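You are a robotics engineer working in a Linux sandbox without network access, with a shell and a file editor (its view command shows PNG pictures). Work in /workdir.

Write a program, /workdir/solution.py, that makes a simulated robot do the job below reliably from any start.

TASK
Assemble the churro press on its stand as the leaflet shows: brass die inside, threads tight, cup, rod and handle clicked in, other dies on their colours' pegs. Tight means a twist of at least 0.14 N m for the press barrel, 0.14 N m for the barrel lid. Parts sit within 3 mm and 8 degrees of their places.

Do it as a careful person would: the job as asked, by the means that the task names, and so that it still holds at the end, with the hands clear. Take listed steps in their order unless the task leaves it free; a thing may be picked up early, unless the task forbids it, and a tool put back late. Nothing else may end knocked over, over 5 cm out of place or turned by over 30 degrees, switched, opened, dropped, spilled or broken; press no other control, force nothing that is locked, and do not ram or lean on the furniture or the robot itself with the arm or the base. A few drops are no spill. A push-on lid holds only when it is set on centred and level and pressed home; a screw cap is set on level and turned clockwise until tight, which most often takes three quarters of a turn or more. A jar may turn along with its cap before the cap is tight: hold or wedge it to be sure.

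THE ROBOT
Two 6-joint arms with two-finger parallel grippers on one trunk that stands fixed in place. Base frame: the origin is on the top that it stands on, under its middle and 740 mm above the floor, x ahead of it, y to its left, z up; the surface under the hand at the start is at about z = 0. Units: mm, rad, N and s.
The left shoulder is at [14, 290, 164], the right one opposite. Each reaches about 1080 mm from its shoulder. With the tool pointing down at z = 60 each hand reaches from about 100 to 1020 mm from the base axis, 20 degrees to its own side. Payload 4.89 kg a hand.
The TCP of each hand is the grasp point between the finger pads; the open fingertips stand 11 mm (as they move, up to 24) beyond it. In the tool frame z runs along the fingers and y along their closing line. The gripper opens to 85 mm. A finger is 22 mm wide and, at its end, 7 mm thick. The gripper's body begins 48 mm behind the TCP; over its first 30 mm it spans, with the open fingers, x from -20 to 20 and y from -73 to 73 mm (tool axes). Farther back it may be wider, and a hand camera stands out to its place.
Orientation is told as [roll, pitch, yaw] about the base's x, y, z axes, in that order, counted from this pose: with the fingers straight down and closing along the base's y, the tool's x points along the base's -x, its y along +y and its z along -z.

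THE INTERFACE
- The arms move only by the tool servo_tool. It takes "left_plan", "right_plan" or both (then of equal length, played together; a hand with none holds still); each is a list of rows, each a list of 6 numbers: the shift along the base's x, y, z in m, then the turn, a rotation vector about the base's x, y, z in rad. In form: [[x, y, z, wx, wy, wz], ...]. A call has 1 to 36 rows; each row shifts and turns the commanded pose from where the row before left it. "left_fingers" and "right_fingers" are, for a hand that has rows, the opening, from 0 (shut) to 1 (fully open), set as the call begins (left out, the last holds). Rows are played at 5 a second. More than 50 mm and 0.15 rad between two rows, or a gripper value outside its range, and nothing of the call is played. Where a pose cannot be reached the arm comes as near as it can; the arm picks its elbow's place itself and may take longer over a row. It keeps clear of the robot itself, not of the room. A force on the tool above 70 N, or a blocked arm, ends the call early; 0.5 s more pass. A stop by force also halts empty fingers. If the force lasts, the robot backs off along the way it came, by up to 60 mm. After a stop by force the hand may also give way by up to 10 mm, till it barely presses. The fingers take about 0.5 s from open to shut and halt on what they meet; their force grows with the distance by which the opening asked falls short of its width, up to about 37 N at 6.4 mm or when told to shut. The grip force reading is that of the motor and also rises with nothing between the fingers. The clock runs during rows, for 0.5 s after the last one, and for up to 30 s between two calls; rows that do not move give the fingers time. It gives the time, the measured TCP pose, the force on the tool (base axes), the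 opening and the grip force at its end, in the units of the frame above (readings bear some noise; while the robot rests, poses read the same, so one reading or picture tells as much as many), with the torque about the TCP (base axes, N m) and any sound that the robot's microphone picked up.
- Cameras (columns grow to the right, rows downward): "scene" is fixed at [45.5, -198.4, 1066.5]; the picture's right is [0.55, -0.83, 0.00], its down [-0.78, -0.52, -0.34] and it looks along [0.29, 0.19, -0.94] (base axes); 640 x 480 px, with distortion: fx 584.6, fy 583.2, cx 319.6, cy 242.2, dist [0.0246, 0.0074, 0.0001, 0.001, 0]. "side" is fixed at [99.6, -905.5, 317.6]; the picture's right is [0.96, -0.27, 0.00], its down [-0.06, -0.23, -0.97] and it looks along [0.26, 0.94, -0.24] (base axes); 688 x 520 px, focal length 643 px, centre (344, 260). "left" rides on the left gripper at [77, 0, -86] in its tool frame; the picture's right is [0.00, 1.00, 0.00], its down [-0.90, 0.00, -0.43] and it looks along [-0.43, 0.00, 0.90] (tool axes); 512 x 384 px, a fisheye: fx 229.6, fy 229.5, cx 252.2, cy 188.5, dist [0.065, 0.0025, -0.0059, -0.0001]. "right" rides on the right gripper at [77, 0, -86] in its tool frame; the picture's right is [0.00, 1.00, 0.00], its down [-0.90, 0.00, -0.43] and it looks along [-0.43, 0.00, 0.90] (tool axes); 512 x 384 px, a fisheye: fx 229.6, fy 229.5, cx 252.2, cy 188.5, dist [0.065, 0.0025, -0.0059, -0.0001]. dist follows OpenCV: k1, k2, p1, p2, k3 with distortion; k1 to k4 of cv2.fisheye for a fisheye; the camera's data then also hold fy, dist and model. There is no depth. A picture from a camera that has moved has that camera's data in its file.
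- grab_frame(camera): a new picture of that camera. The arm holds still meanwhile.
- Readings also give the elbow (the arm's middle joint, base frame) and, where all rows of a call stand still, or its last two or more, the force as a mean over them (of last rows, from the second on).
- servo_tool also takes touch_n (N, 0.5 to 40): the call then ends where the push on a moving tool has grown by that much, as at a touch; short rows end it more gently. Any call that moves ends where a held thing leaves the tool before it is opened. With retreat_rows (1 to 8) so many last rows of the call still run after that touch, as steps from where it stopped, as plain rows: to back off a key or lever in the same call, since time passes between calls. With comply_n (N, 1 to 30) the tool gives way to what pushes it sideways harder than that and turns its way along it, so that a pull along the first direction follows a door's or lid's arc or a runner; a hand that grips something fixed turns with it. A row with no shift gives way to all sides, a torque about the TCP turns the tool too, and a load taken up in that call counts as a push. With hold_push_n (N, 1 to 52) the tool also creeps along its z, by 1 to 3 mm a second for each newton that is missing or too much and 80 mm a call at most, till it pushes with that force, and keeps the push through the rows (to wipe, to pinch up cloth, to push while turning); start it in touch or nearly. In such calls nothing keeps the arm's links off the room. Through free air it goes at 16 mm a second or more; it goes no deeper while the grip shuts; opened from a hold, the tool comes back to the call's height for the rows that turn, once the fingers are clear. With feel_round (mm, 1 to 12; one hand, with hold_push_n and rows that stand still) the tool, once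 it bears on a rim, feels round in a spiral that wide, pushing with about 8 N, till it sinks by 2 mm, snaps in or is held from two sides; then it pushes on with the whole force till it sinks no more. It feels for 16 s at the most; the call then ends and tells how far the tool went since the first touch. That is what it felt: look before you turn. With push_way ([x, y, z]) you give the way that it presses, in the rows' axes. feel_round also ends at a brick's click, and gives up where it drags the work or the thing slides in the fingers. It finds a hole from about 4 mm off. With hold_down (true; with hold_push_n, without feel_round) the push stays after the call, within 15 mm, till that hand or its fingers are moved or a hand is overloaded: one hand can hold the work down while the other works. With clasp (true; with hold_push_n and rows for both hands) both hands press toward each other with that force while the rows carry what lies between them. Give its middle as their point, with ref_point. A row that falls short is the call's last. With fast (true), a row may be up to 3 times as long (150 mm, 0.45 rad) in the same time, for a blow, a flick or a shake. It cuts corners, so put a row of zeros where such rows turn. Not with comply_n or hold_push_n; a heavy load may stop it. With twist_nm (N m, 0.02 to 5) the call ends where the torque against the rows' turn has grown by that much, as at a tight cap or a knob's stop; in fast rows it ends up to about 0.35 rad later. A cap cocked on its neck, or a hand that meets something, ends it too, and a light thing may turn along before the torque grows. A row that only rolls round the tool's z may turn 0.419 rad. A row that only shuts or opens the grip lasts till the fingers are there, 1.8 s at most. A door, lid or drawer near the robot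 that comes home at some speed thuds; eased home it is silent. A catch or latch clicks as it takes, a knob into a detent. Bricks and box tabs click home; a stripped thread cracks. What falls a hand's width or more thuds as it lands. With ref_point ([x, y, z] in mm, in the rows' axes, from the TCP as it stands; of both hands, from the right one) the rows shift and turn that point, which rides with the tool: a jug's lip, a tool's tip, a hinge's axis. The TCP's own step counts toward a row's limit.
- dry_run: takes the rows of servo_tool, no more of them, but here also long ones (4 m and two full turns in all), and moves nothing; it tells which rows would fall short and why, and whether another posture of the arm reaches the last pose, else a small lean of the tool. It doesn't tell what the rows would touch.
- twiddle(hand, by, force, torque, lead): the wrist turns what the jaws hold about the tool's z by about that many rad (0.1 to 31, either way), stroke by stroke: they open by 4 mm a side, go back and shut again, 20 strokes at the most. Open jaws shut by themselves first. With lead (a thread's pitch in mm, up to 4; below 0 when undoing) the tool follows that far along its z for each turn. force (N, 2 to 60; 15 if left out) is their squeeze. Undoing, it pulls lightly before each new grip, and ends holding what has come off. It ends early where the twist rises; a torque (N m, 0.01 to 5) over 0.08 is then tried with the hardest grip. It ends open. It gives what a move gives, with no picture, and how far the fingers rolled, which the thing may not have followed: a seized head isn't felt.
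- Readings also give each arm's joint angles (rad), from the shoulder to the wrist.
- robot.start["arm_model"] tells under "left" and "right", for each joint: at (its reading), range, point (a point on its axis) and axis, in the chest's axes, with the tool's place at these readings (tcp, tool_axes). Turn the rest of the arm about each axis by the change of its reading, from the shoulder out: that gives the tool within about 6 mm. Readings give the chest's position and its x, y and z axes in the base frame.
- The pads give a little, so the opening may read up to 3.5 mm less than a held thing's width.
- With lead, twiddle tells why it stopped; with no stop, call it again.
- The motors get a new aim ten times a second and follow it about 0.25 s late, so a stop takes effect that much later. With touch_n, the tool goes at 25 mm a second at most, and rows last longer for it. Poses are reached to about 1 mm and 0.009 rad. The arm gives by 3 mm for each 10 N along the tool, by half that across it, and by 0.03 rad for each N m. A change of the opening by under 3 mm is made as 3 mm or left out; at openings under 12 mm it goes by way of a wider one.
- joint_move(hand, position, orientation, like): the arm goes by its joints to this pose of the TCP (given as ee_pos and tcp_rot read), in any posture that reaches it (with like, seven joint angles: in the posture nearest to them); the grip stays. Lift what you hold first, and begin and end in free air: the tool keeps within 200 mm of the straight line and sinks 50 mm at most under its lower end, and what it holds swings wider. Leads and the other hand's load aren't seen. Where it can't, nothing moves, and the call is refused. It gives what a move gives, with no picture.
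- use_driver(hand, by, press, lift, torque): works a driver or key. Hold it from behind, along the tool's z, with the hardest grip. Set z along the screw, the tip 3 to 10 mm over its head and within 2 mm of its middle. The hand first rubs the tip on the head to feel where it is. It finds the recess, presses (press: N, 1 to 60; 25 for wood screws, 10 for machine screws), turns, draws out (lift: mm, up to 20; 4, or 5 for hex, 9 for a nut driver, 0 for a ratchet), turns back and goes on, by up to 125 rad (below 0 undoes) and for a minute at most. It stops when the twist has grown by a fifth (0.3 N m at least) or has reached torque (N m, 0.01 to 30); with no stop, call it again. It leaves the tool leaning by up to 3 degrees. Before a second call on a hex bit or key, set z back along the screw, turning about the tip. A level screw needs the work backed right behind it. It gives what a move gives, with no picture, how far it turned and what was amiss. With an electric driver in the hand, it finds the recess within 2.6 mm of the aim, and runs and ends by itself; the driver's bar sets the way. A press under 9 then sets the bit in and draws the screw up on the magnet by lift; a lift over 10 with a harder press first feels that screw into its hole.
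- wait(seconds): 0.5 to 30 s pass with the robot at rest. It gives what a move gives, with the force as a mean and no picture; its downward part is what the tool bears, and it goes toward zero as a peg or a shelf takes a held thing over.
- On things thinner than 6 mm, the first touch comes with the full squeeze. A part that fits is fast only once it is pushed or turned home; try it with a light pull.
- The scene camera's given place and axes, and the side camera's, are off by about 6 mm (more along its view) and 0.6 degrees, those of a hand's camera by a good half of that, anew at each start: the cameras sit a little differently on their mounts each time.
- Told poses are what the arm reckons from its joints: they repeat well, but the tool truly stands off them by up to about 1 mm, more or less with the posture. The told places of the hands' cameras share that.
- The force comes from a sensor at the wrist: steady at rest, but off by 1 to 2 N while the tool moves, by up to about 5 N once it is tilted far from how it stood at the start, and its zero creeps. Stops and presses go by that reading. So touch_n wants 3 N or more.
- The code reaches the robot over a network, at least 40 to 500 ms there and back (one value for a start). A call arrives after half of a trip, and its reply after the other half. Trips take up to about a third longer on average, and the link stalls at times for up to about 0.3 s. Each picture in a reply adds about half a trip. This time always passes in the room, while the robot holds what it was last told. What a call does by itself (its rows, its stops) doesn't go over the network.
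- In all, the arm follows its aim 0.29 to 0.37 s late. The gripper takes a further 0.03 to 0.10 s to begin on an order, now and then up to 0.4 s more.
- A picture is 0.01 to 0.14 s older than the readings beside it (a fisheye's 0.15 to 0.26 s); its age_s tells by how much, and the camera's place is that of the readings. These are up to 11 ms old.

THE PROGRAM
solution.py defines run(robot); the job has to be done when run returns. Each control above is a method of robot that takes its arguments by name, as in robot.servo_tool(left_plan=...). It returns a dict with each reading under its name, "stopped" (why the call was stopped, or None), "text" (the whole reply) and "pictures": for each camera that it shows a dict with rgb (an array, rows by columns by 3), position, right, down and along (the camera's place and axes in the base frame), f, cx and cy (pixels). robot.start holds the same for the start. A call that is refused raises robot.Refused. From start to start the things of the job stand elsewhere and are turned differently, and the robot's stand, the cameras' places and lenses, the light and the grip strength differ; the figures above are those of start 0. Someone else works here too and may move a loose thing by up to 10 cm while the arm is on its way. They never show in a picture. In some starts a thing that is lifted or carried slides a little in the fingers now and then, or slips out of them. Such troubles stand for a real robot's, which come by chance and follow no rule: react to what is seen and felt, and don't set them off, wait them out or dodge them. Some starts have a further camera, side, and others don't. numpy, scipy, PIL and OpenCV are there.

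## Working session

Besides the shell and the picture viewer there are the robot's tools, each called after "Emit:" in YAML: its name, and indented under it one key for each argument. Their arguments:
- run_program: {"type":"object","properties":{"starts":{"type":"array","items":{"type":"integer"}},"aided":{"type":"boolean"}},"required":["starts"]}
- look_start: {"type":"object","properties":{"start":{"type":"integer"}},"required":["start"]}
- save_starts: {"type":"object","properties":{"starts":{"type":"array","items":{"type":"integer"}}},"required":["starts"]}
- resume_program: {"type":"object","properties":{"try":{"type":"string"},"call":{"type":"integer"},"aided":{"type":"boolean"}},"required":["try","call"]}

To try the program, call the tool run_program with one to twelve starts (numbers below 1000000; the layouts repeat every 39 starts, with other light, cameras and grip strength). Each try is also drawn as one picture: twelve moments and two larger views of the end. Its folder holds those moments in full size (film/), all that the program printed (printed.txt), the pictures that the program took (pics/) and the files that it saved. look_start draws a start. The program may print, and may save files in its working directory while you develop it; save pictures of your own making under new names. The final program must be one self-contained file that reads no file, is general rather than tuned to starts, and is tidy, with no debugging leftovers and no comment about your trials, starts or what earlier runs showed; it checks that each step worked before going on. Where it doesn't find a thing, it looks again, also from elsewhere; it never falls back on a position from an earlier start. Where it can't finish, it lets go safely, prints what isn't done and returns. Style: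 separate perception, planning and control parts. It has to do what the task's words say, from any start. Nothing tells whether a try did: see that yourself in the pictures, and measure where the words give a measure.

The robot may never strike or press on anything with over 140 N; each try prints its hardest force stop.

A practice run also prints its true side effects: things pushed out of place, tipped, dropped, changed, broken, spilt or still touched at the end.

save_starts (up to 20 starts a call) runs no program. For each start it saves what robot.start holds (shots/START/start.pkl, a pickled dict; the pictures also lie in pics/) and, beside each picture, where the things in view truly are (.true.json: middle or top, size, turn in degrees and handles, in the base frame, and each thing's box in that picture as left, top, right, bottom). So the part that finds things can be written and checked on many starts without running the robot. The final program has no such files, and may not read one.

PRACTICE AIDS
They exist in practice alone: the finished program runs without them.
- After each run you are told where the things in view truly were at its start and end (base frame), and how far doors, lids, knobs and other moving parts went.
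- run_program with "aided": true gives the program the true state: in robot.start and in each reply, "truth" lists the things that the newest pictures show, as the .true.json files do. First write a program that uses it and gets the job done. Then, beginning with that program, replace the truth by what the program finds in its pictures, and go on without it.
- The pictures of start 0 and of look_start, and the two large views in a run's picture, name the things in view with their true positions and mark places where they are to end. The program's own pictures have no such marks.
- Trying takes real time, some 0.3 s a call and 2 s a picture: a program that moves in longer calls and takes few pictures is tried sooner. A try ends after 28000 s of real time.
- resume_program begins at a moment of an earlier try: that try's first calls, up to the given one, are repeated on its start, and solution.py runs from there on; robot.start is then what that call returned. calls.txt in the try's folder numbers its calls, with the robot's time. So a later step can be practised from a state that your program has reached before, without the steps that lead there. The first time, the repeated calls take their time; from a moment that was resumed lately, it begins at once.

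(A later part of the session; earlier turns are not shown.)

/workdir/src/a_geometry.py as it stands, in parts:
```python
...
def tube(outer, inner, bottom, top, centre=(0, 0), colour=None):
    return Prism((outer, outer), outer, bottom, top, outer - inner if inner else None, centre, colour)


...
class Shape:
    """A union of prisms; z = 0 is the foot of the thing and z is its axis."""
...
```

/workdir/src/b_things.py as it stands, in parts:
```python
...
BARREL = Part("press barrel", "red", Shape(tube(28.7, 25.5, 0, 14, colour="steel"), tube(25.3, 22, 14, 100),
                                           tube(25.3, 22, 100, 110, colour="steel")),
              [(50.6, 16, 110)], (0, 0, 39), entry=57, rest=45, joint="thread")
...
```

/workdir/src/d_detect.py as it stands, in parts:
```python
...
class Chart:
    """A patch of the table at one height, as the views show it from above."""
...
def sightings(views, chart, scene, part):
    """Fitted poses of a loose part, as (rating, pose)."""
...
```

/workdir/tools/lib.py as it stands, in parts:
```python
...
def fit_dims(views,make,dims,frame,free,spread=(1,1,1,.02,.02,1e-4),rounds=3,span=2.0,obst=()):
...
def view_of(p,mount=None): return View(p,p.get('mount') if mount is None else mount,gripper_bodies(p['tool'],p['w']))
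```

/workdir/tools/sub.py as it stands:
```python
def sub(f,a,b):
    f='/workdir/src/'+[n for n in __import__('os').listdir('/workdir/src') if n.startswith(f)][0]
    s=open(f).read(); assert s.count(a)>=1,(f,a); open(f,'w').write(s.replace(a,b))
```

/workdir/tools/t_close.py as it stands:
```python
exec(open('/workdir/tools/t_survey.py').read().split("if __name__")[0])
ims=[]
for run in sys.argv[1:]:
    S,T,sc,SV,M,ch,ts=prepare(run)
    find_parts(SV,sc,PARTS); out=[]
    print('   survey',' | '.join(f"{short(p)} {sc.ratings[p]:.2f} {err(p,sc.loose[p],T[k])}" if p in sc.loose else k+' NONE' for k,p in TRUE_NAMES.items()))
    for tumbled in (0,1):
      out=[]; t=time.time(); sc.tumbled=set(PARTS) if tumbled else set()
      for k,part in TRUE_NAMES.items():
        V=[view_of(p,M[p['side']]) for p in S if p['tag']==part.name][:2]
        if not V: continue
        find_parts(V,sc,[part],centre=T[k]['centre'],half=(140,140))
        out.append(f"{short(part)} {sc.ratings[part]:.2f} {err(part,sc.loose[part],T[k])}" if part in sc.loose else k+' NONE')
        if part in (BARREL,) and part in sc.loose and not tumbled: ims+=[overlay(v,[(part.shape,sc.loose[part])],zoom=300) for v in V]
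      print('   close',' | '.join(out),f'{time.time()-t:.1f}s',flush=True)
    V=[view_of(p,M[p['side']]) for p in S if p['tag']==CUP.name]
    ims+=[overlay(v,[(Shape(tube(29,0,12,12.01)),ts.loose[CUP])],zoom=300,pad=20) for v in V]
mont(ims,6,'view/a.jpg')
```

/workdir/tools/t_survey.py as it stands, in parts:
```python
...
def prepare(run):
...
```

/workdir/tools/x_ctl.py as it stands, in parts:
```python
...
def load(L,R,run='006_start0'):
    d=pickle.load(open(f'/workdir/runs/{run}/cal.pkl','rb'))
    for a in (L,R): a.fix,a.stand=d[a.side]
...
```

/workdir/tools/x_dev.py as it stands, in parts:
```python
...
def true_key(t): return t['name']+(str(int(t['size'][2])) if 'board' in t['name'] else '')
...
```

View /workdir/view/a.jpg

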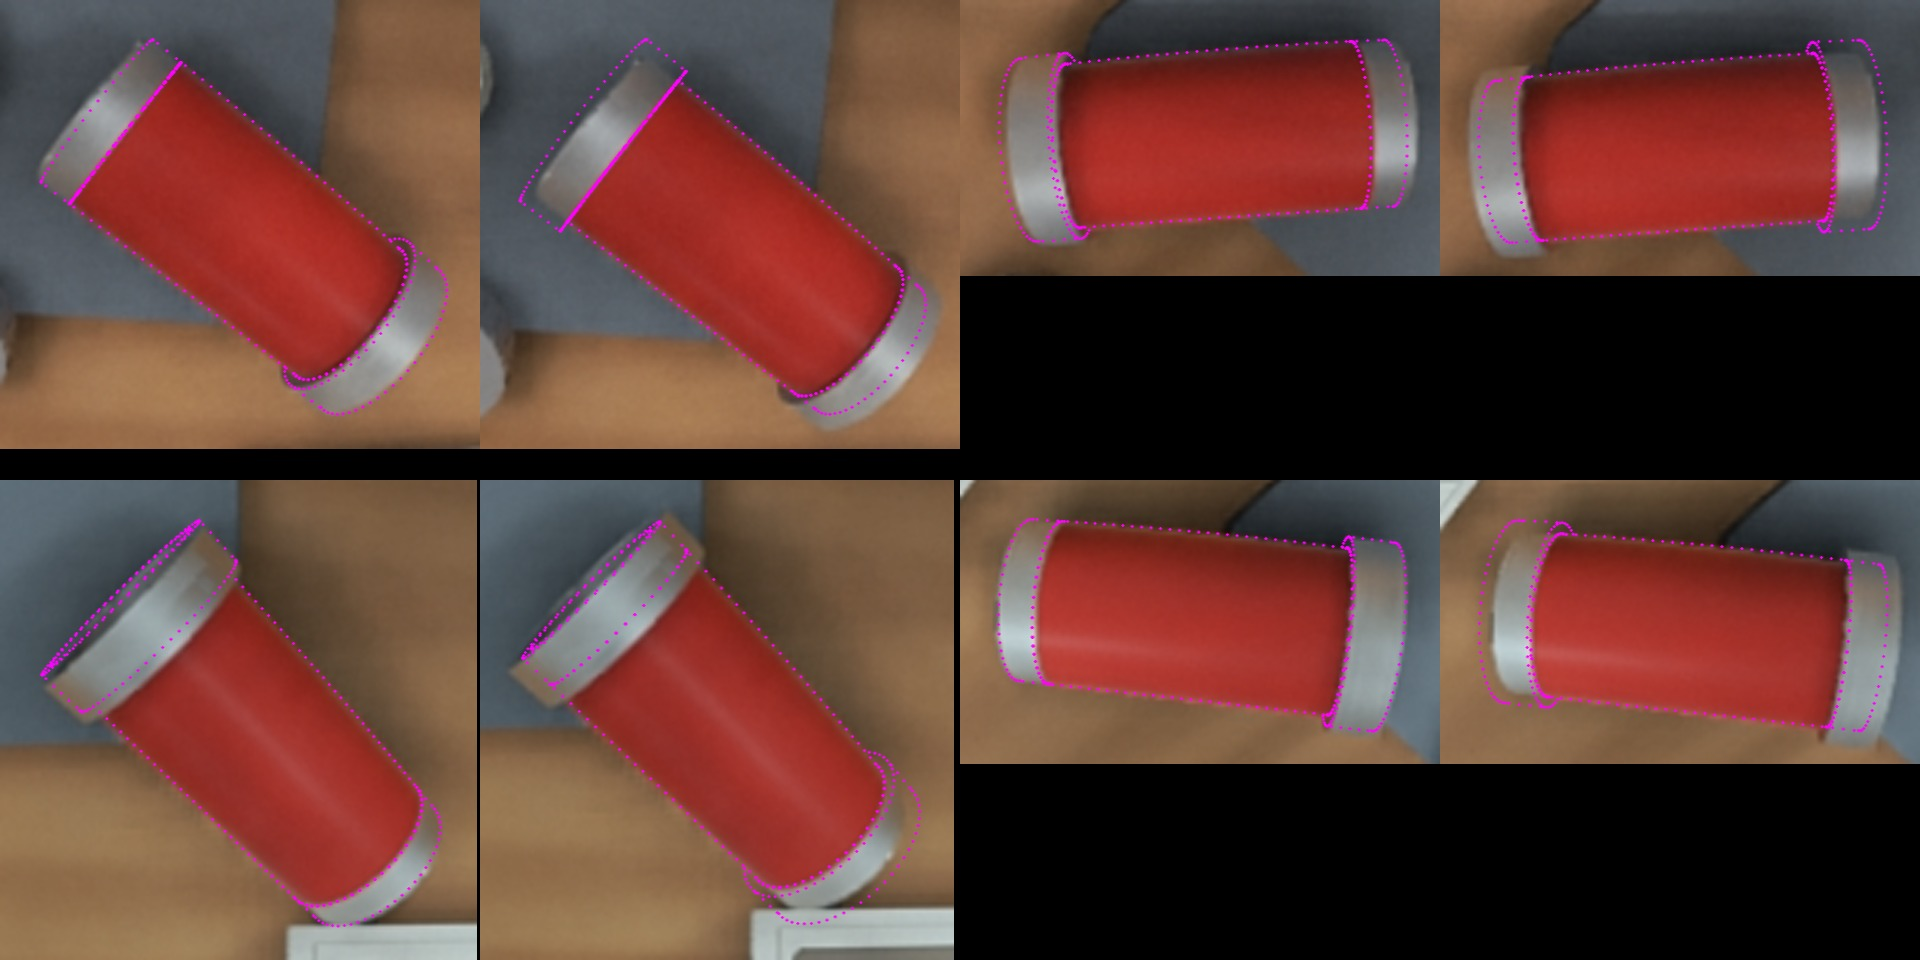

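```bash
cd /workdir; cat > /tmp/t.py <<'E'
exec(open('/workdir/tools/t_survey.py').read().split("if __name__")[0])
import json,collections
def truth(n):
    T={}
    for f in glob.glob(f'/workdir/shots/{n}/pics/*.true.json'):
        d=json.load(open(f)); d=d if isinstance(d,list) else d.get('things',d)
        for t in d: T[true_key(t)]=t
    return T
D=collections.defaultdict(collections.Counter)
for n in range(29):
    for k,t in truth(n).items():
        if 'size' in t: D[k][tuple(t['size'])]+=1
for k in D: print(k,dict(D[k]))
print(truth(6)['press barrel'])
def make(rc,hc,r,h1,h,ri): return Shape(tube(rc,25.5,0,hc),tube(r,ri,hc,h1),tube(r,ri,h1,h))
for run in ['017_start1','017_start3','017_start4','017_start6']:
    S,T,sc,SV,M,ch,ts=prepare(run)
    V=[view_of(p,M[p['side']]) for p in S if p['tag']==BARREL.name][:2]
    c=Chart(V,16,obstacles=sc.fixtures,centre=T['press barrel']['centre'],half=(140,140))
    F=max(sightings(V,c,sc,BARREL),key=lambda p:p[0])[1]
    fit_dims(V,make,dict(rc=28.7,hc=14,r=25.3,h1=100,h=110,ri=22),F,['h','h1','hc','r','rc'],span=4)
E
python3 /tmp/t.py
```

```text
marble stand {(205.0, 135.0, 38.0): 29}
red churro die {(41.0, 40.0, 14.0): 29}
green churro die {(41.0, 40.0, 14.0): 29}
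blue churro die {(41.0, 40.0, 14.0): 29}
black churro die {(41.0, 40.0, 14.0): 29}
brass churro die {(41.0, 40.0, 14.0): 29}
piston {(42.0, 42.0, 26.0): 29}
buffer ring {(26.0, 25.0, 16.0): 29}
nozzle cup {(58.0, 58.0, 30.0): 29}
press barrel {(58.0, 58.0, 110.0): 29}
piston rod {(17.0, 17.0, 135.0): 29}
barrel lid {(59.0, 59.0, 17.0): 29}
cross handle {(110.0, 24.0, 22.0): 29}
churro press leaflet {(420.0, 193.0, 265.0): 29}
churro press board19 {(235.0, 290.0, 19.0): 26}
churro press board8 {(235.0, 290.0, 8.0): 10}
washing basin {(290.0, 220.0, 60.0): 2}
{'name': 'press barrel', 'centre': [430.0, -253.0, 33.0], 'size': [58.0, 58.0, 110.0], 'yaw': -44.0, 'tilt': 90, 'foot_top_z': [4.0, 62.0], 'box': [27, 38, 102, 117]}
017_start1 stand [ 1.67 -1.68] 0.5 1.1s leaflet [ 0.49 -0.64] 0.1 boards 0.6 0.6 1.5s
{'rc': 27.7, 'hc': 14.0, 'r': 25.3, 'h1': 98.5, 'h': 110.0, 'ri': 22} [ 363.37 -379.65   38.19] support 0.75
017_start3 stand [-3.72  0.69] -0.3 1.1s leaflet [ 2.49 -0.64] 0.1 boards 0.7 0.5 1.6s
{'rc': 26.53, 'hc': 14.0, 'r': 25.13, 'h1': 98.5, 'h': 110.5, 'ri': 22} [ 572.35 -303.87   31.04] support 0.66
017_start4 stand [-1.27 -2.08] -0.4 1.3s leaflet [ 0.5 -0. ] 0.0 boards 0.4 0.9 1.7s
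{'rc': 28.53, 'hc': 14.0, 'r': 25.13, 'h1': 99.0, 'h': 110.08, 'ri': 22} [ 420.84 -276.36   36.58] support 0.69
017_start6 stand [-1.75  3.6 ] 0.1 1.3s leaflet [ 2.45 -0.27] 0.3 boards 0.4 1.7 1.7s
{'rc': 28.2, 'hc': 15.67, 'r': 25.3, 'h1': 100.17, 'h': 112.25, 'ri': 22} [ 467.28 -207.81   31.83] support 0.75
```

```bash
cd /workdir; python3 - <<'E'
import sys; sys.path.insert(0,'/workdir/tools')
from sub import sub
sub('b_','tube(25.3, 22, 14, 100)','tube(25.2, 22, 14, 98)')
sub('b_','tube(25.3, 22, 100, 110, colour="steel")','tube(25.2, 22, 98, 110, colour="steel")')
sub('b_','(50.6, 16, 110)','(50.4, 16, 110)')
E
python3 tools/t_close.py 017_start1 017_start3 017_start4 017_start6 | tr '|' '\n' | grep -E "barrel|rod"
```

```text
 barrel 0.55 0.2/-1.5/t-0 
 rod 0.30 0.4/-0.5/t0 
 barrel 0.66 0.5/-0.7/t0 
 rod 0.38 0.4/-0.5/t0 
 barrel 0.66 0.5/-0.7/t0 
 rod 0.38 0.4/-0.5/t0 
 barrel 0.45 1.3/0.2/t1 
 rod 0.32 1.4/-0.5/t0 
 barrel 0.60 0.5/-0.5/t1 
 rod 0.45 0.6/-0.5/t0 
 barrel 0.60 0.5/-0.5/t1 
 rod 0.45 0.6/-0.5/t0 
 barrel 0.58 0.7/0.1/t0 
 rod 0.30 2.3/-0.5/t0 
 barrel 0.54 1.3/-0.4/t-2 
 rod 0.44 1.9/-0.5/t0 
 barrel 0.54 1.3/-0.4/t-2 
 rod 0.44 1.9/-0.5/t0 
 barrel 0.61 2.1/-0.2/t1 
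 rod 0.35 0.3/-0.5/t0 
 barrel 0.66 1.7/-0.3/t0 
 rod 0.37 1.0/-0.5/t0 
 barrel 0.66 1.7/-0.3/t0 
 rod 0.37 1.0/-0.5/t0 
```

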